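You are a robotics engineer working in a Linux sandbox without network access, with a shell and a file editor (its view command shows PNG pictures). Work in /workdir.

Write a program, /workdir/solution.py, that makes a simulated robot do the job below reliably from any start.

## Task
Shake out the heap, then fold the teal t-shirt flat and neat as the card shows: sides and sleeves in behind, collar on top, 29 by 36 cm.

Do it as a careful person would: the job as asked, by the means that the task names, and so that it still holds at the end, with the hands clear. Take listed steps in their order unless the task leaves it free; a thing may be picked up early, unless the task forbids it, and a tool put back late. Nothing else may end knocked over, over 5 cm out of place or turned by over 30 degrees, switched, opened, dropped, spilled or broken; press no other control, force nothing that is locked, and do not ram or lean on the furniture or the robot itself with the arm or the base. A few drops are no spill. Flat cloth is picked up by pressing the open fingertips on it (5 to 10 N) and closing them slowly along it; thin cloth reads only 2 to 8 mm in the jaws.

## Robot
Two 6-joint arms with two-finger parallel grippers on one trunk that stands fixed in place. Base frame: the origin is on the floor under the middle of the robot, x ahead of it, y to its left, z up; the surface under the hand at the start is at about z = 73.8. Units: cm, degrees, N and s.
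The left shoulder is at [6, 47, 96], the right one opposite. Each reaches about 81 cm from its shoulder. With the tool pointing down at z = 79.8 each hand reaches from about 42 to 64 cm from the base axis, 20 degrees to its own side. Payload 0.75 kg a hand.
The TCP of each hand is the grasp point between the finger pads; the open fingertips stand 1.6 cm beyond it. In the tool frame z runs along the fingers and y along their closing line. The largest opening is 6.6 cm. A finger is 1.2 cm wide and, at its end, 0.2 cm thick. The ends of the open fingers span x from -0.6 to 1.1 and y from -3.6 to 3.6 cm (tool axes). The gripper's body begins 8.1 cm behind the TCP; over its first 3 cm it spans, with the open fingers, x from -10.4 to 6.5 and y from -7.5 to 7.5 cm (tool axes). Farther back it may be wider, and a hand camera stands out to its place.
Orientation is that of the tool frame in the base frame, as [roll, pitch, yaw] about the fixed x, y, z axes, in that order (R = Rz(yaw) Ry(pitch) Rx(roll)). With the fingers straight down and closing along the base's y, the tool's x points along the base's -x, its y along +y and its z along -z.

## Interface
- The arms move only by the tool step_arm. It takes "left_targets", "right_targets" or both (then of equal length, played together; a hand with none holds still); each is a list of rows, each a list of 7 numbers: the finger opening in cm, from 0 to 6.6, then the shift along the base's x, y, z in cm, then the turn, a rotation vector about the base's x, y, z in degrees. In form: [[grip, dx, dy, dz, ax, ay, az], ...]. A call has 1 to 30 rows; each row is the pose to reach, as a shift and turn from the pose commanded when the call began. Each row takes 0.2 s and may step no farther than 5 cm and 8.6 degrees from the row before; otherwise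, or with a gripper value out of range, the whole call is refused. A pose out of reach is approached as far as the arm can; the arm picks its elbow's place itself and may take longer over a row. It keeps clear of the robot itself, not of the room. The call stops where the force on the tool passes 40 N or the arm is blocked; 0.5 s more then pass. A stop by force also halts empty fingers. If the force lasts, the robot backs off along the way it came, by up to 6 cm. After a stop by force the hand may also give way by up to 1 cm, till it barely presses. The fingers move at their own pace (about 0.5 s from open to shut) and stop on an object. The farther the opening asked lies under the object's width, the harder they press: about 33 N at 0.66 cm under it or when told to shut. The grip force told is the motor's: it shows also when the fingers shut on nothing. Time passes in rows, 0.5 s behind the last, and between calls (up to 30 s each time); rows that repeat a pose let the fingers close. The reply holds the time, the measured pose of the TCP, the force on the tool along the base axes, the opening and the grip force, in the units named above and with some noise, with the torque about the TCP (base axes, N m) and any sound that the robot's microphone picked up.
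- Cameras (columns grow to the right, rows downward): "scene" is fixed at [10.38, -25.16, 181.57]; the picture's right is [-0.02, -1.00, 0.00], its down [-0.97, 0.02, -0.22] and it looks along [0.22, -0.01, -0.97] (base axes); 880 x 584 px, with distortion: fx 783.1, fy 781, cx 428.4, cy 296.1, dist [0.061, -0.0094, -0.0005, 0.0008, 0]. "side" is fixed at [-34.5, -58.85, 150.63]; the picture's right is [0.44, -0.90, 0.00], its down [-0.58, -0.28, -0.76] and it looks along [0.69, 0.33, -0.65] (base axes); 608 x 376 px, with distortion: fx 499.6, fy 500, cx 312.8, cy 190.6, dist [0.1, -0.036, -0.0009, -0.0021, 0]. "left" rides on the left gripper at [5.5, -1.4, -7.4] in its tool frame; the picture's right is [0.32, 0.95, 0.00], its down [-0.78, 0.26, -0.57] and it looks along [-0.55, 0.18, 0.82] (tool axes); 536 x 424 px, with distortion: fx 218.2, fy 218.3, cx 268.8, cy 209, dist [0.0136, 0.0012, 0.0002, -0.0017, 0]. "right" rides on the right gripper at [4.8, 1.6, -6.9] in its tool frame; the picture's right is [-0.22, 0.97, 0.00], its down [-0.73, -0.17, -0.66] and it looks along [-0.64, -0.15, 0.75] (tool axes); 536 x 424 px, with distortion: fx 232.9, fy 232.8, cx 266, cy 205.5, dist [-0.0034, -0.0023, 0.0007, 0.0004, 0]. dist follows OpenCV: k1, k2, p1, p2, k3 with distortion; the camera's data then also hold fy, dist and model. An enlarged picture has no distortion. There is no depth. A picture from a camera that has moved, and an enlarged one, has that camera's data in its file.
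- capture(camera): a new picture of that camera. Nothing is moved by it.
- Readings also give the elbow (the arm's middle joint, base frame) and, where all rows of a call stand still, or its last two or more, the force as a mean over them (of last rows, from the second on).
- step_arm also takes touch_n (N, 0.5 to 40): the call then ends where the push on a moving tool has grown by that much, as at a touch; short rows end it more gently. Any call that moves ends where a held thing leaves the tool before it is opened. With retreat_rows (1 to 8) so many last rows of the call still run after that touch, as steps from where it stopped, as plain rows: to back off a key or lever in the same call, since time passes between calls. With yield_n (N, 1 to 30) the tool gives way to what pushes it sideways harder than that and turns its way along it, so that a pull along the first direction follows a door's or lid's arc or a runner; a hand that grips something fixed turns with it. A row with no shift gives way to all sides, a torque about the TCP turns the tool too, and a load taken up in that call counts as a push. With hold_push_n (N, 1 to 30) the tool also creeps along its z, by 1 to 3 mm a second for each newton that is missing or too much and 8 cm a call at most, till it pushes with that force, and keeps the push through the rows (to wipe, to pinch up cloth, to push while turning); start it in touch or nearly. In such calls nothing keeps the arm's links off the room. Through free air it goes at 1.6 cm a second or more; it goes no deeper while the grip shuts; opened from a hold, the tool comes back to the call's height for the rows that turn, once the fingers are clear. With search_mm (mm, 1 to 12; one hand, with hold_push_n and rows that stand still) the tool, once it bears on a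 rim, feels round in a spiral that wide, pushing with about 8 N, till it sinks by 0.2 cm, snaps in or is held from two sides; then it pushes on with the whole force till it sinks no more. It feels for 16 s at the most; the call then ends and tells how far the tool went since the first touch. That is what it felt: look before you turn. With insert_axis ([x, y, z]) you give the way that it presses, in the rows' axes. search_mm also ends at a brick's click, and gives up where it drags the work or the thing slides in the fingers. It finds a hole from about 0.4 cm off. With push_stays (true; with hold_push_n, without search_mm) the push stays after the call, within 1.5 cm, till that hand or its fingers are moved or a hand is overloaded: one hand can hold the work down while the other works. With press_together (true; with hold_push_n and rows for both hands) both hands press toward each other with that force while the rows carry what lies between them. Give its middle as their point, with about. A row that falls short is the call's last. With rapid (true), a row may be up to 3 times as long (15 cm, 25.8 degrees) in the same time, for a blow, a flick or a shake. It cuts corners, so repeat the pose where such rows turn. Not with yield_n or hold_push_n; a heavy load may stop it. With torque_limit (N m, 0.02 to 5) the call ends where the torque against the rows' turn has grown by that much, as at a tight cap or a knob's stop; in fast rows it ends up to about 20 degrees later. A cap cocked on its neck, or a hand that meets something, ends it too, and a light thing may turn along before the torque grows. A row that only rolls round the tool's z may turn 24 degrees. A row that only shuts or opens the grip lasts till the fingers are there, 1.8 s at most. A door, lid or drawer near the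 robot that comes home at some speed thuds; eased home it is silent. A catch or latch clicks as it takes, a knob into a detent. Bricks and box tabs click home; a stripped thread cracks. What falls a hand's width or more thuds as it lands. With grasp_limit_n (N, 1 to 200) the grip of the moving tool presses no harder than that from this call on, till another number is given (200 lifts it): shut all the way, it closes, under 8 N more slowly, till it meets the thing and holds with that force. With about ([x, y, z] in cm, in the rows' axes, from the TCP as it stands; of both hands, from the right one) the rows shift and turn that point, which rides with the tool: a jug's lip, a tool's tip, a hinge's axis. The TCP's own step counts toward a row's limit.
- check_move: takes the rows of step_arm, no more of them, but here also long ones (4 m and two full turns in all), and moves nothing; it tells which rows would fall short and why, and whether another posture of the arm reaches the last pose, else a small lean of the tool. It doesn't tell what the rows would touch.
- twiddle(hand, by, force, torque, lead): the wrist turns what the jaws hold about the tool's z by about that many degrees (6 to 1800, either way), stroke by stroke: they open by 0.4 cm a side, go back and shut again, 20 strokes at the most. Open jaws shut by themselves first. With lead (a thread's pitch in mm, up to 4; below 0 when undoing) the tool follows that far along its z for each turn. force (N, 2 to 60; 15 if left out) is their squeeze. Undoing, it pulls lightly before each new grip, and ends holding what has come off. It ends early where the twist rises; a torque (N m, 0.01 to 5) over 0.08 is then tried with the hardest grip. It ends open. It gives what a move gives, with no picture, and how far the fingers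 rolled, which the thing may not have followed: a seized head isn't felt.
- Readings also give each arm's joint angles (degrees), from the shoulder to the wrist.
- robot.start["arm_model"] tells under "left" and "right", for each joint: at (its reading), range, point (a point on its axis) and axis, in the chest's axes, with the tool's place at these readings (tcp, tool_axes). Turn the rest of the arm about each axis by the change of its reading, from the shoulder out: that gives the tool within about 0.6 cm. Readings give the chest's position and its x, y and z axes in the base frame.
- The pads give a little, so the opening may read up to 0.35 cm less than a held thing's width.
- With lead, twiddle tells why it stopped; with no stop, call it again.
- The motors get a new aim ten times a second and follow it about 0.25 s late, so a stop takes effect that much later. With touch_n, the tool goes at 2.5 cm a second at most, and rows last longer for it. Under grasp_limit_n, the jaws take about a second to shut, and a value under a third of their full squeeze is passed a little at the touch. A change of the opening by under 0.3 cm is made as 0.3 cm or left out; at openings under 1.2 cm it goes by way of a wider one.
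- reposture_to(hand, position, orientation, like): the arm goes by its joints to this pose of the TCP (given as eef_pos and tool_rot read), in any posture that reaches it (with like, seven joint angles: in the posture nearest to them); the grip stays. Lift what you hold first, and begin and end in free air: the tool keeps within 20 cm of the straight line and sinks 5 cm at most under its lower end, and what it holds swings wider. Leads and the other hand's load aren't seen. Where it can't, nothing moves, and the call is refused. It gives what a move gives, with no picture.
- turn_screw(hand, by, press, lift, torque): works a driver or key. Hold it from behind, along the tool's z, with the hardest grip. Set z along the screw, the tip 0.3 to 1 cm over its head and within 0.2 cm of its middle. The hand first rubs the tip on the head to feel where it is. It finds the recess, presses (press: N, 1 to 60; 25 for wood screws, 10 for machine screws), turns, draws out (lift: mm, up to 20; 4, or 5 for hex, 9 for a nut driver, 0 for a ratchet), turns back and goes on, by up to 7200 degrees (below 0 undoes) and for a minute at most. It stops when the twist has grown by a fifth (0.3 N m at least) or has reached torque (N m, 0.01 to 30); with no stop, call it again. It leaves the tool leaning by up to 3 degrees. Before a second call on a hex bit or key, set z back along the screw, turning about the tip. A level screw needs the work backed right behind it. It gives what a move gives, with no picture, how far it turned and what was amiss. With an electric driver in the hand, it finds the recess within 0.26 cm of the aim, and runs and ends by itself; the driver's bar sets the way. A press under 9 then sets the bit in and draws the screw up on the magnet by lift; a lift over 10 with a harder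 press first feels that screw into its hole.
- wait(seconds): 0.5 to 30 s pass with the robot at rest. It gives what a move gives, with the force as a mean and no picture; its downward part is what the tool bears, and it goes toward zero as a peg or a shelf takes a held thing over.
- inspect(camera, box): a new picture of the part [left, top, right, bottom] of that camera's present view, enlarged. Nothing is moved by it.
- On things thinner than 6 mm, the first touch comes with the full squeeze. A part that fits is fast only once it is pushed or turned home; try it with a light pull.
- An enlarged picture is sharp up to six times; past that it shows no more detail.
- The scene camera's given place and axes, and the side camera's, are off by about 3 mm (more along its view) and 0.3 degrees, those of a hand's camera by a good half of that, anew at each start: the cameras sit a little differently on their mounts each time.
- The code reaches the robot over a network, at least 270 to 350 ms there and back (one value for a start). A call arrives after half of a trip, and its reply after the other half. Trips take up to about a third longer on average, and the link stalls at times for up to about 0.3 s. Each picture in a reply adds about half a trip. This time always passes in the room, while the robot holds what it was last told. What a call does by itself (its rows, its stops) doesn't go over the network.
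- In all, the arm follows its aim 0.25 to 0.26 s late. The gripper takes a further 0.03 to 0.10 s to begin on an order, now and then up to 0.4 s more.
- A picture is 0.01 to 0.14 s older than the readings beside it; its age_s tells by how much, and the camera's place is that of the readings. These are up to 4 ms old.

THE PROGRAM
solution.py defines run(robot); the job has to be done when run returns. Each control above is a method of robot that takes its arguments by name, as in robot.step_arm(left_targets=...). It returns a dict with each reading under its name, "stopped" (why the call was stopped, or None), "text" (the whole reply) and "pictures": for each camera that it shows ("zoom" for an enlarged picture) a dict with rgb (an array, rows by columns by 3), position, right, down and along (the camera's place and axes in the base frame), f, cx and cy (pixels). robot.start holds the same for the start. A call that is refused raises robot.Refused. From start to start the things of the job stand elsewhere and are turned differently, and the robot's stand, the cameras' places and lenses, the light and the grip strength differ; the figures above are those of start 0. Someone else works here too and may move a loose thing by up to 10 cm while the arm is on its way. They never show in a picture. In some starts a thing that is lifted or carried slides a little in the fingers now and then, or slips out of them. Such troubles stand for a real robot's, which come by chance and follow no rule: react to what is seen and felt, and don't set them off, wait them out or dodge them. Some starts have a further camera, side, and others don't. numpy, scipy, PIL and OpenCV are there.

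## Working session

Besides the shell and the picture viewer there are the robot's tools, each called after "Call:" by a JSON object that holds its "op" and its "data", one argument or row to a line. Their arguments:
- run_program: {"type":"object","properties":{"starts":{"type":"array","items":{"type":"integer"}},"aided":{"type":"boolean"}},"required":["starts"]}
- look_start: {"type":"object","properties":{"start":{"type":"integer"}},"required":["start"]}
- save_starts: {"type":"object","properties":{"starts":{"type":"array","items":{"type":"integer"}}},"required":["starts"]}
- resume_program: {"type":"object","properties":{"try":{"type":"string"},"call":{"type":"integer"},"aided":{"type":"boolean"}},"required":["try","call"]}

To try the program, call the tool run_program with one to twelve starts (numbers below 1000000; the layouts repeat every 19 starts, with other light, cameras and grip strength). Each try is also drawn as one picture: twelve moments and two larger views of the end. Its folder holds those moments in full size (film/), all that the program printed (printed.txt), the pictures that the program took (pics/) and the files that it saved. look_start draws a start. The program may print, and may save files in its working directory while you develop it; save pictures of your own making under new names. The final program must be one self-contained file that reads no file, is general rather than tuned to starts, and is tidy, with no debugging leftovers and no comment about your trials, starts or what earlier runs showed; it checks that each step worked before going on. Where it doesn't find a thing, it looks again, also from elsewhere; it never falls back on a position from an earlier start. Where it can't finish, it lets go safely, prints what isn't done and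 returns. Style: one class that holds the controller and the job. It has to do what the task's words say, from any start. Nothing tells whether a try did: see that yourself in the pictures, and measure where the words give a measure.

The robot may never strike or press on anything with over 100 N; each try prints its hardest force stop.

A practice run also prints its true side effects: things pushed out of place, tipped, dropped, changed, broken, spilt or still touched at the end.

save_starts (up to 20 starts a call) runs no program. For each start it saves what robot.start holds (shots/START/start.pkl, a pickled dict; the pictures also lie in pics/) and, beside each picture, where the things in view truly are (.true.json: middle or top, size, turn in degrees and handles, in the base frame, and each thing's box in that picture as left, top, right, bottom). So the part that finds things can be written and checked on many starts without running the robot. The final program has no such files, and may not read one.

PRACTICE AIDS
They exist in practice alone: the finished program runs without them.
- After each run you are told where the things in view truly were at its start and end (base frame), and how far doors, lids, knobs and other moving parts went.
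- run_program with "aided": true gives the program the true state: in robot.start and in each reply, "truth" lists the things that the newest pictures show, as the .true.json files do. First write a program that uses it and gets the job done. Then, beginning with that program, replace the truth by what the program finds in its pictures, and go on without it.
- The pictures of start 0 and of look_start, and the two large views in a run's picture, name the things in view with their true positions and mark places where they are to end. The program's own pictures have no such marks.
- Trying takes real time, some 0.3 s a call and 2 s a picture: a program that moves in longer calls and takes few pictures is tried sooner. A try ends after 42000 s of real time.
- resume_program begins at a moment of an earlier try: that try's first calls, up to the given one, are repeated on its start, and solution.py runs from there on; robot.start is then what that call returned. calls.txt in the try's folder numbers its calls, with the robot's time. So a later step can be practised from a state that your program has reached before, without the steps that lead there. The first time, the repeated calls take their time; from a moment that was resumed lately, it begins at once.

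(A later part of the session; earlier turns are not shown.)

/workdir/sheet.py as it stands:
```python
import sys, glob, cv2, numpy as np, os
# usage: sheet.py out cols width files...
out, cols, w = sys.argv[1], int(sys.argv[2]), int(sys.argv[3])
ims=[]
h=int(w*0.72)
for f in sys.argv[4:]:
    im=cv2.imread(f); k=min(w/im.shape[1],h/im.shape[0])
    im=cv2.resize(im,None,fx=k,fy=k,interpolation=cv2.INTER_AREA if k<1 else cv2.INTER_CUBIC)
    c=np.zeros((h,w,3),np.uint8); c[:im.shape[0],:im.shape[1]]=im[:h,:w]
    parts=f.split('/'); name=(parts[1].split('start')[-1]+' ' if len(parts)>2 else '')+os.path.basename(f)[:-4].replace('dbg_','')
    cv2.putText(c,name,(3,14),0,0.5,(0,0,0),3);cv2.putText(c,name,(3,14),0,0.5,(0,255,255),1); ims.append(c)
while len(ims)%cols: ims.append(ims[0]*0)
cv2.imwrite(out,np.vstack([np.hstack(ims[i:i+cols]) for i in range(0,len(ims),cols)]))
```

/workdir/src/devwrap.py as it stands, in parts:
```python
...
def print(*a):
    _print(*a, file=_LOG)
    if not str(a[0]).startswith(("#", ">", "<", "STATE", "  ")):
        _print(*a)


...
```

Call:
{"op": "run_program", "data": {
  "starts": [0,1,2,3,5,7,9,12,13,15,17,35],
  "aided": true
}}

```text
start 0: the program ran to its end; ended at 196 s after 70 calls; force stops 0; side effects: crew shirt is still touched; picture: runs/028_start0/film.png
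truly, at the start (base frame, cm): teal t-shirt middle [35.5, -13.3, 78.2], its own corners (two of the hem, then the upper outer ends) [[42.1, -20.0, 74.2], [33.3, -13.7, 74.0], [50.2, -11.4, 75.0], [35.3, -22.4, 74.0]], the middle of its top edge [30.8, -2.9, 74.3], 12% lying open; folding card middle [37.9, -62.9, 83.7], turned -141.0 degrees
truly, at the end (base frame, cm): teal t-shirt middle [42.5, 7.6, 87.7], its own corners (two of the hem, then the upper outer ends) [[59.4, 6.9, 77.0], [46.9, 14.6, 79.6], [40.6, 19.1, 97.6], [36.2, -5.1, 74.0]], the middle of its top edge [39.8, 13.9, 78.5], 22% lying open
EXC Setback('the right hand has no cloth in it') ['fold_across', 'check_hold']

start 1: the program ran to its end; ended at 76 s after 34 calls; force stops 0; side effects: crew shirt is still touched; picture: runs/028_start1/film.png
truly, at the start (base frame, cm): teal t-shirt middle [34.7, -4.2, 79.2], its own corners (two of the hem, then the upper outer ends) [[31.3, 4.3, 74.0], [31.9, 1.3, 73.9], [24.9, -1.8, 76.4], [26.2, -2.0, 73.9]], the middle of its top edge [36.2, -6.9, 82.5], 10% lying open
truly, at the end (base frame, cm): teal t-shirt middle [20.4, 38.2, 78.8], its own corners (two of the hem, then the upper outer ends) [[11.9, 32.7, 83.5], [18.3, 38.4, 114.3], [24.8, 46.7, 70.2], [17.5, 34.2, 48.5]], the middle of its top edge [19.9, 42.3, 53.0], 10% lying open
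EXC Setback('stopped in row 8 (right hand): the held thing left the tool; the commanded pose is now the measured one') ['hold_hem', 'spread', 'move', 'play']

start 2: the program ran to its end; ended at 43 s after 23 calls; force stops 0; side effects: crew shirt is still touched; picture: runs/028_start2/film.png
truly, at the start (base frame, cm): teal t-shirt middle [36.4, -10.8, 77.9], its own corners (two of the hem, then the upper outer ends) [[43.5, -17.0, 73.9], [34.3, -11.4, 73.7], [51.0, -7.8, 74.7], [37.0, -20.0, 73.6]], the middle of its top edge [31.0, -0.8, 74.0], 12% lying open; folding card middle [38.1, -54.3, 83.3], turned -147.0 degrees
truly, at the end (base frame, cm): teal t-shirt middle [45.8, -17.2, 76.5], its own corners (two of the hem, then the upper outer ends) [[46.8, -13.0, 73.7], [46.1, -4.8, 73.6], [24.1, -15.3, 74.0], [39.4, -14.5, 73.6]], the middle of its top edge [29.6, -20.4, 74.4], 19% lying open; folding card middle [38.1, -54.3, 83.3], turned -147.0 degrees
EXC Setback('the left hand has no cloth in it') ['hold_hem', 'hold_far_ends', 'dangle', 'check_hold']

start 3: the program ran to its end; ended at 202 s after 76 calls; force stops 0; side effects: none; picture: runs/028_start3/film.png
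truly, at the start (base frame, cm): teal t-shirt middle [38.3, -3.2, 77.8], its own corners (two of the hem, then the upper outer ends) [[31.3, 3.0, 73.8], [40.4, -2.7, 73.5], [23.7, -6.1, 74.5], [37.9, 5.9, 73.5]], the middle of its top edge [43.6, -13.3, 73.8], 12% lying open; folding card middle [36.0, -61.6, 83.2], turned -149.0 degrees
truly, at the end (base frame, cm): teal t-shirt middle [51.8, -10.5, 74.3], its own corners (two of the hem, then the upper outer ends) [[63.3, -23.0, 74.6], [45.7, -30.6, 76.1], [44.6, 15.0, 73.7], [37.1, -25.4, 73.5]], the middle of its top edge [34.2, 7.7, 73.6], 51% lying open; folding card middle [36.0, -61.6, 83.2], turned -149.0 degrees
EXC Setback('the fold across is not where it should be') ['scoop']

start 5: the program ran to its end; ended at 67 s after 29 calls; force stops 0; side effects: crew shirt is still touched; picture: runs/028_start5/film.png
truly, at the start (base frame, cm): teal t-shirt middle [39.4, -5.8, 79.4], its own corners (two of the hem, then the upper outer ends) [[43.0, -14.2, 74.2], [42.3, -11.2, 74.2], [49.2, -7.9, 76.6], [47.9, -7.7, 74.1]], the middle of its top edge [37.8, -3.1, 82.8], 10% lying open; folding card middle [36.3, -55.1, 83.8], turned -136.0 degrees
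truly, at the end (base frame, cm): teal t-shirt middle [62.2, 20.4, 85.0], its own corners (two of the hem, then the upper outer ends) [[61.1, 28.6, 81.4], [66.4, 26.2, 121.6], [58.3, 16.2, 77.7], [51.3, 0.2, 74.1]], the middle of its top edge [46.0, 13.9, 75.2], 20% lying open
EXC Setback('the right hand has no cloth in it') ['hold_hem', 'spread', 'hang_out', 'check_hold']

start 7: the program ran to its end; ended at 83 s after 31 calls; force stops 0; side effects: crew shirt is still touched; picture: runs/028_start7/film.png
truly, at the start (base frame, cm): teal t-shirt middle [35.7, -4.6, 79.5], its own corners (two of the hem, then the upper outer ends) [[32.8, 4.1, 74.3], [33.2, 1.0, 74.3], [26.1, -1.7, 76.7], [27.4, -1.9, 74.2]], the middle of its top edge [37.0, -7.4, 82.9], 10% lying open
truly, at the end (base frame, cm): teal t-shirt middle [57.3, 16.1, 83.9], its own corners (two of the hem, then the upper outer ends) [[59.8, 29.2, 77.9], [66.0, 26.4, 122.9], [50.7, 16.7, 75.8], [47.5, 4.2, 74.2]], the middle of its top edge [40.8, 17.5, 74.5], 22% lying open
EXC Setback('the right hand has no cloth in it') ['hold_hem', 'spread', 'hang_out', 'check_hold']

start 9: the program ran to its end; ended at 158 s after 62 calls; force stops 0; side effects: none; picture: runs/028_start9/film.png
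truly, at the start (base frame, cm): teal t-shirt middle [34.4, -8.9, 77.6], its own corners (two of the hem, then the upper outer ends) [[41.6, -14.9, 73.6], [32.3, -9.5, 73.4], [48.9, -5.5, 74.4], [35.1, -18.0, 73.3]], the middle of its top edge [28.8, 1.1, 73.7], 12% lying open; folding card middle [32.5, -56.7, 83.0], turned -112.0 degrees
truly, at the end (base frame, cm): teal t-shirt middle [58.1, -8.7, 74.1], its own corners (two of the hem, then the upper outer ends) [[36.4, 13.3, 73.4], [26.3, -18.9, 73.4], [67.0, -23.7, 73.3], [73.0, 19.2, 76.4]], the middle of its top edge [77.6, -16.5, 75.1], 69% lying open; folding card middle [32.5, -56.7, 83.0], turned -112.0 degrees
EXC Setback("the shirt's sides do not lie open") ['fold_across']

start 12: the program ran to its end; ended at 190 s after 75 calls; force stops 0; side effects: none; picture: runs/028_start12/film.png
truly, at the start (base frame, cm): teal t-shirt middle [37.6, -0.5, 79.1], its own corners (two of the hem, then the upper outer ends) [[29.9, 4.9, 75.1], [39.6, 0.2, 74.9], [23.4, -5.0, 75.9], [36.1, 8.5, 74.9]], the middle of its top edge [44.0, -10.0, 75.2], 12% lying open
truly, at the end (base frame, cm): teal t-shirt middle [49.7, -10.4, 75.6], its own corners (two of the hem, then the upper outer ends) [[52.6, -33.5, 75.4], [40.6, -30.0, 75.7], [43.3, 20.1, 76.1], [32.0, -25.9, 74.9]], the middle of its top edge [38.3, 10.2, 74.9], 51% lying open; folding card middle [43.3, -54.5, 84.6], turned -144.0 degrees
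EXC Setback('the fold across is not where it should be') ['scoop']

start 13: the program ran to its end; ended at 115 s after 42 calls; force stops 0; side effects: crew shirt is still touched; picture: runs/028_start13/film.png
truly, at the start (base frame, cm): teal t-shirt middle [34.3, -8.3, 78.5], its own corners (two of the hem, then the upper outer ends) [[31.8, 0.6, 73.3], [32.1, -2.5, 73.3], [24.8, -4.8, 75.7], [26.1, -5.1, 73.2]], the middle of its top edge [35.5, -11.1, 81.9], 10% lying open
truly, at the end (base frame, cm): teal t-shirt middle [59.8, -8.1, 75.0], its own corners (two of the hem, then the upper outer ends) [[38.3, 10.7, 73.3], [68.2, 29.2, 88.5], [45.3, -3.8, 73.2], [55.1, -32.4, 73.9]], the middle of its top edge [58.4, -35.9, 73.3], 48% lying open
EXC Setback('the right hand has no cloth in it') ['lay_open', 'hang_out', 'check_hold']

start 15: the program ran to its end; ended at 134 s after 51 calls; force stops 0; side effects: none; picture: runs/028_start15/film.png
truly, at the start (base frame, cm): teal t-shirt middle [36.5, -8.0, 78.5], its own corners (two of the hem, then the upper outer ends) [[30.1, -1.2, 74.5], [38.7, -7.7, 74.3], [21.7, -9.6, 75.3], [36.9, 1.1, 74.2]], the middle of its top edge [40.8, -18.6, 74.6], 12% lying open
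truly, at the end (base frame, cm): teal t-shirt middle [59.2, 1.1, 75.2], its own corners (two of the hem, then the upper outer ends) [[56.9, -8.8, 78.2], [64.5, -38.5, 75.5], [32.5, 0.6, 75.1], [58.1, 29.6, 75.2]], the middle of its top edge [58.4, 27.6, 75.7], 46% lying open
EXC Setback('no hem corner lies free') ['hold_hem', 'next_hold']

start 17: the program ran to its end; ended at 167 s after 67 calls; force stops 1, the hardest at 42 N; side effects: crew shirt is still touched; picture: runs/028_start17/film.png
truly, at the start (base frame, cm): teal t-shirt middle [35.0, -5.5, 77.9], its own corners (two of the hem, then the upper outer ends) [[42.6, -10.9, 73.9], [32.9, -6.2, 73.7], [49.2, -1.1, 74.7], [36.3, -14.5, 73.6]], the middle of its top edge [28.7, 4.1, 74.0], 12% lying open; folding card middle [37.4, -53.2, 83.3], turned -144.0 degrees
truly, at the end (base frame, cm): teal t-shirt middle [49.9, -6.7, 74.4], its own corners (two of the hem, then the upper outer ends) [[44.2, -28.9, 73.7], [33.3, 11.5, 73.6], [30.0, 14.4, 76.9], [59.5, -32.4, 73.6]], the middle of its top edge [36.9, -15.7, 74.2], 48% lying open
EXC Setback('stopped in row 7 (right hand): the force on the tool passed its limit at 42 N (the readings are from after the stop); the commanded pose is now the measured one') ['scoop', 'shut', 'shut', 'move', 'play']

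start 35: the program ran to its end; ended at 121 s after 44 calls; force stops 0; side effects: crew shirt is still touched; picture: runs/028_start35/film.png
truly, at the start (base frame, cm): teal t-shirt middle [38.8, -6.5, 77.5], its own corners (two of the hem, then the upper outer ends) [[31.6, -0.4, 73.5], [40.9, -5.9, 73.3], [24.2, -9.6, 74.3], [38.2, 2.6, 73.2]], the middle of its top edge [44.3, -16.5, 73.6], 12% lying open; folding card middle [43.4, -54.9, 82.9], turned -156.0 degrees
truly, at the end (base frame, cm): teal t-shirt middle [54.2, 23.0, 85.8], its own corners (two of the hem, then the upper outer ends) [[44.0, 4.5, 73.7], [53.4, 12.5, 74.4], [53.1, 33.3, 66.9], [47.5, 21.2, 100.0]], the middle of its top edge [48.8, 26.1, 99.3], 17% lying open
EXC Setback('stopped in row 5 (right hand): the held thing left the tool; the commanded pose is now the measured one') ['hold_hem', 'spread', 'hang_out', 'move', 'play']
```

```bash
cd /workdir && cat > dev/pinches.py <<'E'
import sys,glob,re
for d in sorted(glob.glob('/workdir/runs/%s_start*'%sys.argv[1]),key=lambda d:int(d.split('start')[-1])):
    L=open(d+'/log.txt').read().split('\n'); out=[]
    for i,l in enumerate(L):
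        if l.startswith(('> pinch','> scoop')):
            C=[x for x in L[i+1:] if 'step_arm' in x]
            hands=[h[0] for h in ('left','right') if h in l or 'scoop' in l]
            g=lambda c,h: re.search(r'\| %s \[\S+ \S+ (\S+)\].*?F\[\S+ \S+ (\S+)\] w(\S+) g(\d+)'%h,c)
            k=next((j for j,c in enumerate(C) if g(c,hands[0]) and float(g(c,hands[0])[3])<1.4),None)
            if k is None or k+1>=len(C): continue
            t=lambda c: float(re.search(r't=(\S+)',c)[1])
            out.append(' '.join('%s[F%.0f %s>%s g%s]'%(h,float(g(C[k-1],h)[2]),g(C[k],h)[3][1:],g(C[k+1],h)[3][1:],g(C[k+1],h)[4]) for h in hands if g(C[k+1],h))+' %.0fs'%(t(C[k])-t(C[k-1])))
    print(d.split('start')[-1],' | '.join(out))
E
python3 dev/pinches.py 028; python3 sheet.py view/a.png 6 320 $(for i in 0 3 12 17; do ls runs/028_start$i/dbg*.jpg | tail -n 7 | head -6; done)
```

```text
0 r[F4 .70>.70 g18] 10s | l[F6 .45>.38 g33] 4s | r[F6 .40>.38 g13] 15s | l[F9 .25>.23 g34] r[F10 .28>.25 g33] 10s | l[F7 .33>.28 g33] r[F6 .50>.30 g33] 5s | l[F9 .35>.33 g11] r[F7 .00>.00 g4] 9s
1 r[F5 .68>.51 g24] 4s | l[F5 .30>.27 g24] 5s | r[F2 .20>.18 g24] 4s
2 r[F4 .91>.76 g30] 5s | l[F6 .95>.00 g26] 2s
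3 r[F4 .46>.38 g34] 10s | l[F7 .42>.34 g33] 4s | r[F6 .27>.23 g34] 10s | l[F6 .49>.46 g33] r[F4 .30>.27 g16] 5s | l[F7 .30>.30 g33] r[F5 .38>.38 g13] 5s | l[F6 .27>.23 g33] r[F8 .49>.38 g33] 10s
5 r[F4 .57>.50 g21] 5s | l[F7 .42>.39 g21] 5s | r[F7 .00>.00 g5] 3s
7 r[F4 .41>.33 g33] 10s | l[F1 .18>.18 g10] 4s | r[F8 .00>.00 g10] 14s
9 r[F3 .90>.85 g9] 10s | l[F6 .35>.33 g10] 4s | r[F7 .45>.38 g33] 5s | l[F6 .35>.30 g33] 5s | l[F5 .30>.28 g33] r[F8 .23>.23 g10] 5s
12 r[F5 .59>.51 g22] 9s | l[F6 .25>.23 g22] 10s | r[F6 .34>.30 g22] 5s | l[F10 .44>.36 g22] r[F5 .42>.36 g22] 5s | l[F6 .25>.23 g22] r[F5 .40>.36 g22] 5s | l[F8 .32>.29 g22] r[F9 .34>.30 g22] 4s
13 r[F3 .45>.36 g32] 10s | l[F2 .31>.31 g15] 9s | r[F6 .50>.39 g33] 5s | l[F6 .31>.28 g9] r[F6 .00>.00 g0] 9s
15 r[F4 .45>.40 g33] 4s | l[F7 .34>.29 g33] 9s | r[F6 .52>.45 g33] 14s | l[F9 .34>.31 g33] r[F6 .40>.34 g33] 6s
17 r[F3 .68>.65 g20] 9s | l[F7 .38>.33 g33] 5s | r[F7 .45>.38 g33] 9s | l[F11 .25>.20 g33] r[F12 .40>.33 g33] 9s | l[F8 .30>.30 g14] r[F9 .25>.20 g33] 5s
35 r[F2 .65>.54 g33] 10s | l[F6 .31>.31 g16] 5s | r[F6 .54>.48 g33] 4s | l[F7 .41>.37 g33] r[F6 .37>.37 g14] 14s
```

View /workdir/view/a.png

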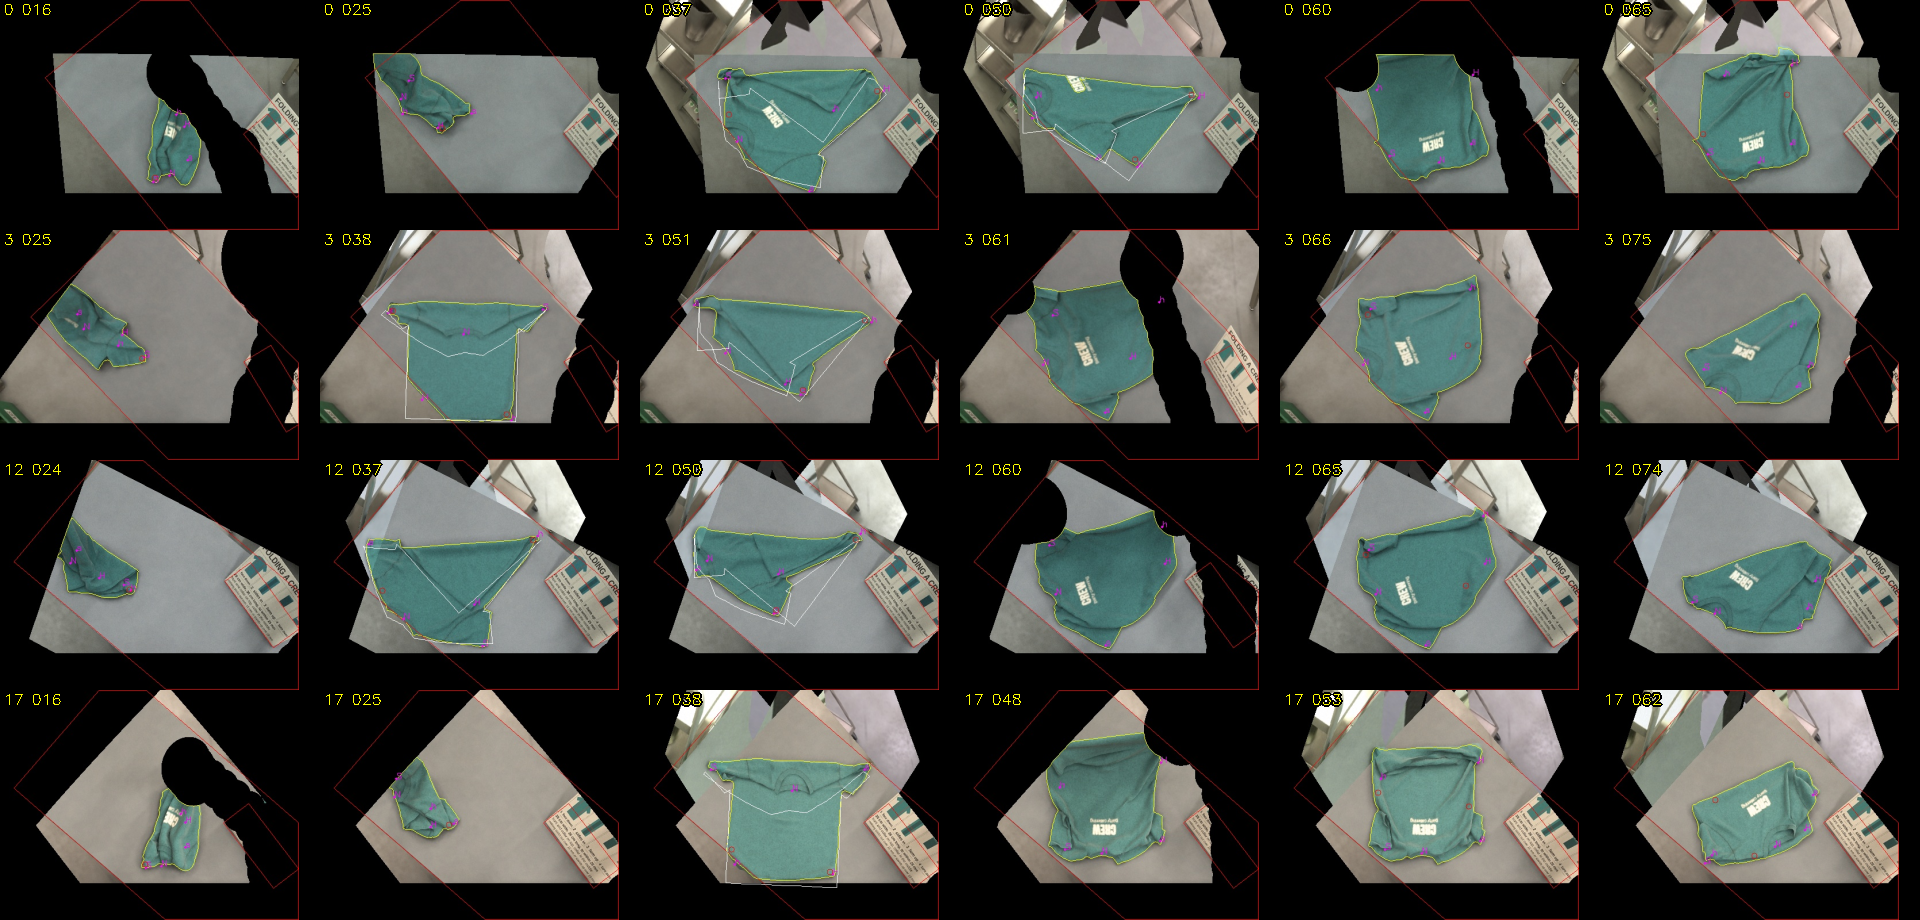

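```bash
cd /workdir; ls; ls src dev runs | head -150; wc -l src/*.py
```

```text
build.py
dev
geo.py
mont.py
pics
runs
sheet.py
shots
solution.py
src
start0
topv.py
view
dev:
cardrect.py
col.py
core.py
e10.py
e11.py
e12.py
e13.py
e14.py
e15.py
e16.py
e17.py
e18.py
e2.py
e3.py
e4.py
e5.py
e6.py
e7.py
e8.py
e9.py
ed.py
lay.py
lib.py
mock.py
mock2.py
pinches.py
s_full.py
search.py
t_dry.py
t_room.py
tab.py
tables.pkl

runs:
002_start0
003_start0
003_start1
003_start3
003_start5
004_start0
005_start0
006_start0
007_start0
008_start0
009_start0
010_start0
011_start0
012_start0
013_start0
014_start0
015_start0
016_start0
017_start0
018_start0
019_start0
020_start0
022_start1
022_start12
022_start13
022_start14
022_start15
022_start17
022_start3
022_start35
022_start4
022_start5
022_start7
022_start9
023_start1
023_start12
023_start13
023_start17
023_start3
023_start35
023_start5
023_start9
024_start3
025_start3
026_start35
027_start35
028_start0
028_start1
028_start12
028_start13
028_start15
028_start17
028_start2
028_start3
028_start35
028_start5
028_start7
028_start9

src:
a_head.py
b_motion.py
c_vision.py
d_unfold.py
devwrap.py
e_fold.py
z_tail.py
  160 src/a_head.py
  245 src/b_motion.py
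  221 src/c_vision.py
  184 src/d_unfold.py
  130 src/devwrap.py
   69 src/e_fold.py
   15 src/z_tail.py
 1024 total
```

```bash
cd /workdir/src; cat a_head.py b_motion.py
```

```text
"""Shakes out a heaped t-shirt and folds it to 29 by 36 cm, front and collar on top.

Lengths are in cm, angles in degrees, places in the robot's base frame. A point of the shirt is
(b, a): b across from its centre line, a up from its hem.
"""
import itertools
import re

import cv2
import numpy as np
from scipy import ndimage, optimize
from scipy.spatial.transform import Rotation

HANDS = ("left", "right")
OTHER = {"left": "right", "right": "left"}
SIDE = {"left": 1, "right": -1}
OPEN = 6.6
FINGERTIP = 1.6
UPPER_ARM, HAND_LENGTH = 30.3, 20.0
TABLE_REACH = 71.0
TABLE_WIDTH, PLATE_FRONT = 70.0, 18.0
UP = np.array([0.0, 0.0, 1.0])
FINGERS_DOWN = Rotation.from_euler("xyz", [180, 0, 180], degrees=True)

WIDTH, LENGTH, TOLERANCE = 29.0, 36.0, 2.5
HEM_CORNER, SLEEVE_TIP, SHOULDER, COLLAR = (23.75, 0.0), (35.5, 49.0), (17.5, 62.5), (7.5, 68.0)
HALF_PATTERN = np.array([HEM_CORNER, (23.75, 40.5), (26, 39), SLEEVE_TIP, (24, 58), SHOULDER, COLLAR])
PATTERN = np.vstack([HALF_PATTERN, [(0, 66.5)], HALF_PATTERN[::-1] * [-1, 1]])

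PRINT_TO_CREASE, HELD_LINE = 15.5, 14.0

CARD_WIDTH, CARD_DEPTH, CARD_HEIGHT = 36.0, 10.5, 19.6

# The table is mapped from above: rows run toward the robot, columns to its right.
MAP_CORNER, MAP_SCALE, MAP_SHAPE = np.array([105.0, 60.0]), 4, (400, 520)
GRID = MAP_CORNER - np.moveaxis(np.indices(MAP_SHAPE), 0, -1) / MAP_SCALE


class Setback(Exception):
    """A step did not work; the job has to go back to an earlier one."""


def norm(v):
    return np.linalg.norm(v, axis=-1)


def unit(v):
    return np.asarray(v, float) / max(norm(v), 1e-9)


def heading(v):
    return float(np.degrees(np.arctan2(v[1], v[0])))


def along(angle):
    return np.stack([np.cos(np.radians(angle)), np.sin(np.radians(angle))], -1)


def frame(angle):
    """The rows are the directions ahead and to the left."""
    return along(np.array([angle, angle + 90.0]))


def wrap(angle, period=360.0):
    return (angle + period / 2) % period - period / 2


def at_height(xy, z):
    xy = np.asarray(xy, float)[..., :2]
    return np.concatenate([xy, np.zeros_like(xy[..., :1]) + np.asarray(z)[..., None]], -1)


def attitude(azimuth, tilt=0.0, spin=0.0):
    """Fingers leaning by tilt toward azimuth, and spun about their own axis."""
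    return Rotation.from_euler("ZYZ", [azimuth, -tilt, spin], degrees=True) * FINGERS_DOWN


def disc(radius):
    size = 2 * round(radius * MAP_SCALE) + 1
    return cv2.getStructuringElement(cv2.MORPH_ELLIPSE, (size, size))


def largest(mask):
    count, labels, stats, _ = cv2.connectedComponentsWithStats(mask.astype(np.uint8))
    return labels == 1 + np.argmax(stats[1:, 4]) if count > 1 else np.zeros(mask.shape, bool)


def sample(image, pixels):
    """An image's values at (column, row) places."""
    pixels = np.asarray(pixels, float)
    values = ndimage.map_coordinates(image, pixels.reshape(-1, 2).T[::-1], np.float32, order=1, mode="nearest")
    return values.reshape(pixels.shape[:-1]).astype(float)


def lookup(table_map, xy):
    return sample(table_map, ((MAP_CORNER - xy) * MAP_SCALE)[..., ::-1])


def pattern_depth(points):
    """How far points lie inside the flat shirt's outline."""
    edges = np.roll(PATTERN, -1, 0) - PATTERN
    offsets = points[..., None, :] - PATTERN
    shares = np.clip((offsets * edges).sum(-1) / (edges ** 2).sum(-1), 0, 1)
    spanned = (offsets[..., 1] >= 0) != (offsets[..., 1] >= edges[:, 1])
    before = (offsets[..., 0] * edges[:, 1] - offsets[..., 1] * edges[:, 0]) * edges[:, 1] < 0
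    return norm(offsets - shares[..., None] * edges).min(-1) * np.where((spanned & before).sum(-1) % 2, 1, -1)


def project(camera, points):
    """Pixels of points in a picture, and whether they fall inside it."""
    offset = points - camera["position"]
    depth = offset @ camera["along"]
    x, y = (np.clip(offset @ camera[axis] / np.maximum(depth, 1e-3), -1.7, 1.7) for axis in ("right", "down"))
    r2 = x * x + y * y
    k1, k2, p1, p2, k3 = np.zeros(5) if camera.get("dist") is None else camera["dist"]
    radial = 1 + r2 * (k1 + r2 * (k2 + r2 * k3))
    column = camera["cx"] + camera["f"] * (x * radial + 2 * p1 * x * y + p2 * (r2 + 2 * x * x))
    row = camera["cy"] + (camera.get("fy") or camera["f"]) * (y * radial + p1 * (r2 + 2 * y * y) + 2 * p2 * x * y)
    rows, columns = camera["rgb"].shape[:2]
    inside = (depth > 1) & (1 + 3 * k1 * r2 + 5 * k2 * r2 ** 2 > 0.2)
    inside &= (column > 1) & (column < columns - 2) & (row > 1) & (row < rows - 2)
    return np.stack([column, row], -1), inside


def tints(rgb):
    """How red and how blue each pixel is against its green."""
    logs = np.log(cv2.GaussianBlur(rgb.astype(np.float32), (0, 0), 0.8) + 4)
    return logs[..., 0] - logs[..., 1], logs[..., 2] - logs[..., 1]


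def card_likeness(camera):
    """Positive where a picture shows lettered cream paper, negative elsewhere."""
    warm = cv2.GaussianBlur(camera["red"] / 2 - camera["blue"], (0, 0), 1.5)
    light = np.log(camera["rgb"][..., 0] + np.float32(4))
    light -= np.median(light[(abs(warm) < 0.03) & (light > np.percentile(light, 35))])
    paper = cv2.morphologyEx(light, cv2.MORPH_CLOSE, np.ones((5, 5)))
    cream = (warm > 0.05) & (paper > -0.1)
    cream &= cv2.blur((cream & (paper - light > 0.15)).astype(np.float32), (31, 31)) > 0.04
    return cream - np.float32(0.35)


def shortfall(margin, wanted, weight=1.0):
    return weight * np.maximum(wanted - margin, 0) ** 2


class ShirtFolder:
    def __init__(self, robot):
        self.robot = robot
        self.reading = robot.start
        self.shoulder = {hand: np.array([6.0, 47.0 * SIDE[hand], 96.0]) for hand in HANDS}
        self.aim, self.turn, self.grip = {}, {}, {hand: OPEN for hand in HANDS}
        self.adopt_pose(HANDS)
        self.twist = dict.fromkeys(HANDS, 0.0)
        self.table, self.touches = 73.8, []
        self.grey = {}
        self.camera_skew = {hand: np.zeros(3) for hand in HANDS}
        self.viewpoints = itertools.cycle((0, 8, -8))
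        self.edges = self.card = None
        self.on_table = self.off_card = self.access = None

    # ---------------------------------------------------------------- moving the arms

    def call(self, control, **arguments):
        reply = getattr(self.robot, control)(**arguments)
        if "left_eef_pos" in reply:
            self.reading = reply
        return reply

    def measured_pose(self, hand):
        return (np.array(self.reading[hand + "_eef_pos"], float),
                Rotation.from_euler("xyz", self.reading[hand + "_tool_rot"], degrees=True))

    def adopt_pose(self, hands):
        for hand in hands:
            self.aim[hand], self.turn[hand] = self.measured_pose(hand)

    def azimuth(self, hand, place):
        return heading(np.asarray(place)[:2] - self.shoulder[hand][:2])

    def facing(self, hand, place, turn):
        """The way that a hand would face if its fingers were brought upright."""
        azimuth = self.azimuth(hand, place)
        fingers = turn.apply(UP)
        tilt = np.degrees(np.arctan2(fingers[:2] @ along(azimuth), -fingers[2]))
        closing = (attitude(azimuth, tilt).inv() * turn).apply([0, 1.0, 0])
        return azimuth + np.degrees(np.arctan2(closing[0], closing[1]))

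    def reaches(self, hand, place, fingers):
        """Whether the arm holds its TCP at a place with the fingers along each of these directions."""
        wrist = place - HAND_LENGTH * fingers - self.shoulder[hand]
        out = np.maximum(norm(wrist[:, :2]), 1e-6)
        bend = np.arccos(np.minimum(norm(wrist) / (2 * UPPER_ARM), 1))
        slope = np.arctan2(out, wrist[:, 2])
        forearm, under = (at_height(wrist[:, :2] * (np.sin(angle) / out)[:, None], np.cos(angle))
                          for angle in (slope + bend, slope + bend + np.pi / 2))
        wrist_bend = np.degrees(np.arccos(np.clip((forearm * fingers).sum(1), -1, 1))) * np.sign((under * fingers).sum(1))
        return (np.degrees(bend) > 13) & (np.degrees(slope - bend) < 79) & (wrist_bend > 17) & (wrist_bend < 120)

    def tilts(self, hand, place, toward=None):
        """The tilts of the fingers with which a place is reached."""
        tilts = np.arange(0, np.clip(43 + 4 * (place[2] - self.table - 3), 43, 134))
        way = along(self.azimuth(hand, place) if toward is None else toward)
        fingers = at_height(np.sin(np.radians(tilts))[:, None] * way, -np.cos(np.radians(tilts)))
        tilts = tilts[self.reaches(hand, place, fingers)]
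        return tilts[tilts - np.arange(len(tilts)) == tilts[0]] if len(tilts) else tilts

    def track(self, hand, legs, counts):
        """One hand's rows along the legs. Where a leg names no rotation, the fingers hang as upright as they can."""
        places, facings = [self.aim[hand]], [self.facing(hand, self.aim[hand], self.turn[hand])]
        grips, fixed = [self.grip[hand]], {0: self.turn[hand]}
        for leg, count in zip(legs, counts):
            place, turn, grip = (*leg.get(hand, (places[-1], fixed.get(len(places) - 1))), None, None)[:3]
            if isinstance(turn, Rotation):
                fixed[len(places) - 1 + count], turn = turn, self.facing(hand, place, turn)
            places += list(np.linspace(places[-1], place, count + 1)[1:])
            facings += list(np.linspace(facings[-1], facings[-1] if turn is None else turn, count + 1)[1:])
            grip = grips[-1] if grip is None else grip
            grips += list(np.linspace(grips[-1] if min(grip, grips[-1]) > 0 else grip, grip, count + 1)[1:])
        spans = []
        for row in range(len(places)):
            place = places[row]
            for _ in range(60):
                tilts = self.tilts(hand, place)
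                if len(tilts):
                    break
                place = place + 0.5 * unit((self.shoulder[hand] - place) * [1, 1, place[2] > self.shoulder[hand][2]])
            spans.append(tilts[[0, -1]] if len(tilts) else (0, 0))
            if row not in fixed:
                places[row] = place
        least, most = np.transpose(spans)
        rows = np.arange(len(places))
        tilts = np.minimum((least - 6.0 * abs(rows[:, None] - rows)).max(1), most)
        azimuths = [self.azimuth(hand, place) for place in places]
        turns = [attitude(azimuth, tilt, facing - azimuth) for azimuth, tilt, facing in zip(azimuths, tilts, facings)]
        track, first = [], 0
        for count in counts:
            last = first + count
            start, end = (fixed.get(row, turns[row]) for row in (first, last))
            direct = first in fixed and last in fixed and (end * start.inv()).magnitude() < 0.5
            extra = [(start * turns[first].inv()).as_rotvec(), (end * turns[last].inv()).as_rotvec()]
            for row in range(first + 1, last + 1):
                share = (row - first) / count
                if direct:
                    turn = Rotation.from_rotvec(share * (end * start.inv()).as_rotvec()) * start
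                else:
                    turn = Rotation.from_rotvec(extra[0] + share * (extra[1] - extra[0])) * turns[row]
                track.append((places[row], turn, grips[row]))
            first = last
        return track

    def move(self, *legs, **options):
        """Moves through legs. A leg gives hands their (place, facing or rotation, grip), and may set
        the length of a row ("step") or the least number of rows ("rows")."""
        hands = [hand for hand in HANDS if any(hand in leg for leg in legs)]
        now = {hand: (self.aim[hand], self.facing(hand, self.aim[hand], self.turn[hand])) for hand in hands}
        counts = []
        for leg in legs:
            count = leg.get("rows", 1)
            for hand in set(hands) & set(leg):
                place, turn = (*leg[hand], None)[:2]
                facing = self.facing(hand, place, turn) if isinstance(turn, Rotation) else turn
                facing = now[hand][1] if facing is None else facing
                count = max(count, norm(place - now[hand][0]) / leg.get("step", 8), abs(facing - now[hand][1]) / 14)
                now[hand] = place, facing
            counts.append(int(np.ceil(count)))
        tracks = {hand: self.track(hand, legs, counts) for hand in hands}
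        options.setdefault("rapid", "hold_push_n" not in options)
        options.setdefault("grasp_limit_n", 200)
        longest, widest = (14, 20) if options["rapid"] else (4.5, 8)
        rows, before = [], {hand: (self.aim[hand], self.turn[hand]) for hand in hands}
        for row in range(sum(counts)):
            after = {hand: tracks[hand][row] for hand in hands}
            shift = {hand: after[hand][0] - before[hand][0] for hand in hands}
            swing = {hand: (after[hand][1] * before[hand][1].inv()).as_rotvec() for hand in hands}
            steepest = {hand: np.interp(norm((after[hand][0] - self.shoulder[hand])[:2]), [50, 60], [14, 5]) for hand in hands}
            parts = 1 + int(max(max(norm(shift[hand]) / longest, abs(shift[hand][2]) / steepest[hand],
                                    np.degrees(norm(swing[hand])) / widest) for hand in hands))
            for share in np.arange(1, parts + 1) / parts:
                rows.append({hand: (before[hand][0] + share * shift[hand],
                                    Rotation.from_rotvec(share * swing[hand]) * before[hand][1],
                                    after[hand][2]) for hand in hands})
            before = after
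        self.play(rows, options)

    def play(self, rows, options):
        """Sends rows to the robot, and goes on behind any row that falls short."""
        while rows:
            part = rows[:30]
            targets = {hand + "_targets": [[float(np.clip(grip, 0, OPEN)), *map(float, place - self.aim[hand]),
                                            *map(float, (turn * self.turn[hand].inv()).as_rotvec(degrees=True))]
                                           for place, turn, grip in (row[hand] for row in part)] for hand in part[0]}
            reply = self.call("step_arm", **targets, **options)
            short = dict(re.findall(r"(left|right) hand out of reach, approached as far as the arm can: rows? (\d+)", reply["text"]))
            ended = re.findall(r"row (\d+)", reply["stopped"] or "") or list(short.values()) or [len(part)]
            done = int(np.clip(max(map(int, ended)), 1, len(part)))
            for hand, pose in part[done - 1].items():
                self.aim[hand], self.turn[hand], self.grip[hand] = pose
            if reply["stopped"]:
                self.adopt_pose(part[0])
                raise Setback(reply["stopped"])
            rows = rows[done:]
            if short:
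                self.adopt_pose(short)
                if rows:
                    self.move(*({**row, "step": 14} for row in rows[min(2, len(rows) - 1):]), **options)
                return

    def above(self, xy, height):
        return at_height(xy, self.table + height)

    def lookout(self, hand):
        """Where a hand is out of the way and its camera sees the table."""
        return self.above([48, 48 * SIDE[hand] - 4], 44), attitude(-80 * SIDE[hand], 22), OPEN

    def withdraw(self, hands=HANDS):
        inward = {hand: self.aim[hand] + 0.05 * (self.shoulder[hand] - self.aim[hand]) for hand in hands}
        return ({hand: (at_height(inward[hand], max(self.aim[hand][2], self.table + 28)),) for hand in hands},
                {**{hand: self.lookout(hand) for hand in hands}, "step": 10})

    def pair(self, centre, way, span, height, **leg):
        """A leg with the hands span apart across the direction way, turned to that line as they took the cloth."""
        for hand in HANDS:
            place = self.above(centre + SIDE[hand] * span / 2 * along(way + 90), height)
            azimuth = self.azimuth(hand, place)
            leg[hand] = place, np.clip(way - 90 * SIDE[hand] + self.twist[hand], azimuth - 125, azimuth + 125)
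        return leg

    def sweep(self, origin, way, *stations):
        """Legs for both hands through (ahead of origin, height, span, step) stations."""
        return [self.pair(origin + ahead * along(way), way, span, height, step=step) for ahead, height, span, step in stations]

    # ---------------------------------------------------------------- holding cloth

    def fingertips_at(self, hand, xy, facing):
        """The pose with both fingertips on the table at xy, facing as nearly that way as reach allows."""
        azimuth = self.azimuth(hand, xy)
        for toward in np.linspace(facing, azimuth, 11):
            tilts = self.tilts(hand, self.above(xy, 0.3), toward)
            if len(tilts):
                break
        turn = attitude(toward, min(tilts[0] + min(tilts[0], 5), tilts[-1]) if len(tilts) else 42)
        return self.above(xy, 0) - FINGERTIP * turn.apply(UP), turn

    def seat(self, poses, openings, stop=1.2):
        """Sets open fingers down on the table, pressing lightly."""
        def hover(height, **leg):
            return {hand: (place + height * UP, turn, openings[hand]) for hand, (place, turn) in poses.items()} | leg

        far = max(norm((self.aim[hand] - poses[hand][0])[:2]) for hand in poses) > 8
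        approach = [{hand: (place + 24 * UP, self.facing(hand, place, turn), openings[hand])
                     for hand, (place, turn) in poses.items()} | {"step": 10}, hover(8, step=6)] if far else []
        self.move(*approach, hover(stop + 1.5, step=3), hover(stop, step=1))
        for _ in range(4):
            self.adopt_pose(poses)
            before = dict(self.aim)
            self.move({hand: (at_height(place, self.aim[hand][2]), turn) for hand, (place, turn) in poses.items()},
                      {"rows": 7}, hold_push_n=5)
            self.adopt_pose(poses)
            if all(before[hand][2] - self.aim[hand][2] < 2.0 for hand in poses):
                break

    def pinch(self, spots, opening=4.0, thick=False):
        """Pinches up cloth with one hand or both; spots gives each its (xy, facing)."""
        poses = {hand: self.fingertips_at(hand, *spot) for hand, spot in spots.items()}
        self.seat(poses, dict.fromkeys(spots, opening), 5.0 if thick else 1.2 if self.touches else 2.0)
        if not thick:
            self.touches += [(self.aim[hand] + FINGERTIP * self.turn[hand].apply(UP))[2] - 0.25 for hand in spots]
            self.table = float(np.median(self.touches))
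        self.shut({hand: -0.3 * UP for hand in spots}, 6)

    def shut(self, shifts, rows):
        """Closes seated fingers slowly, while each hand goes on by its shift."""
        goals = {hand: self.aim[hand] + shift for hand, shift in shifts.items()}
        self.move({hand: (goals[hand], self.turn[hand], 1.5) for hand in goals} | {"rows": rows},
                  {hand: (goals[hand] - 0.1 * UP, self.turn[hand], 0) for hand in goals},
                  {hand: (goals[hand] + 0.3 * UP, self.turn[hand]) for hand in goals} | {"rows": 4},
                  rapid=False, grasp_limit_n=12)

    def holds(self, hand):
        return self.grip[hand] == 0 and self.reading[hand + "_gripper_width"] > 0.06

    def check_hold(self, hands=HANDS):
        for hand in hands:
            if not self.holds(hand):
                raise Setback(f"the {hand} hand has no cloth in it")

    def note_hold(self):
        """Notes how the hands are turned to the line between them, and tells its centre, way and span."""
        line = (self.aim["left"] - self.aim["right"])[:2]
        way = wrap(heading(line) - 90)
        for hand in HANDS:
            self.twist[hand] = self.facing(hand, self.aim[hand], self.turn[hand]) - way + 90 * SIDE[hand]
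        return self.aim["right"][:2] + line / 2, way, norm(line)

    def tension(self):
        line = unit(self.aim["left"] - self.aim["right"])
        return (np.array(self.reading["right_force"]) - self.reading["left_force"]) @ line / 2

    def let_go(self, out=2.0):
        """Opens both hands, slips them off the cloth outward and takes them to their lookouts."""
        line = unit((self.aim["left"] - self.aim["right"]) * [1, 1, 0])
        self.move({hand: (self.aim[hand] + 0.3 * SIDE[hand] * line, self.turn[hand], 3.5) for hand in HANDS} | {"rows": 3},
                  {hand: (self.aim[hand] + out * SIDE[hand] * line + 3 * UP,) for hand in HANDS} | {"step": 2},
                  *self.withdraw())
```

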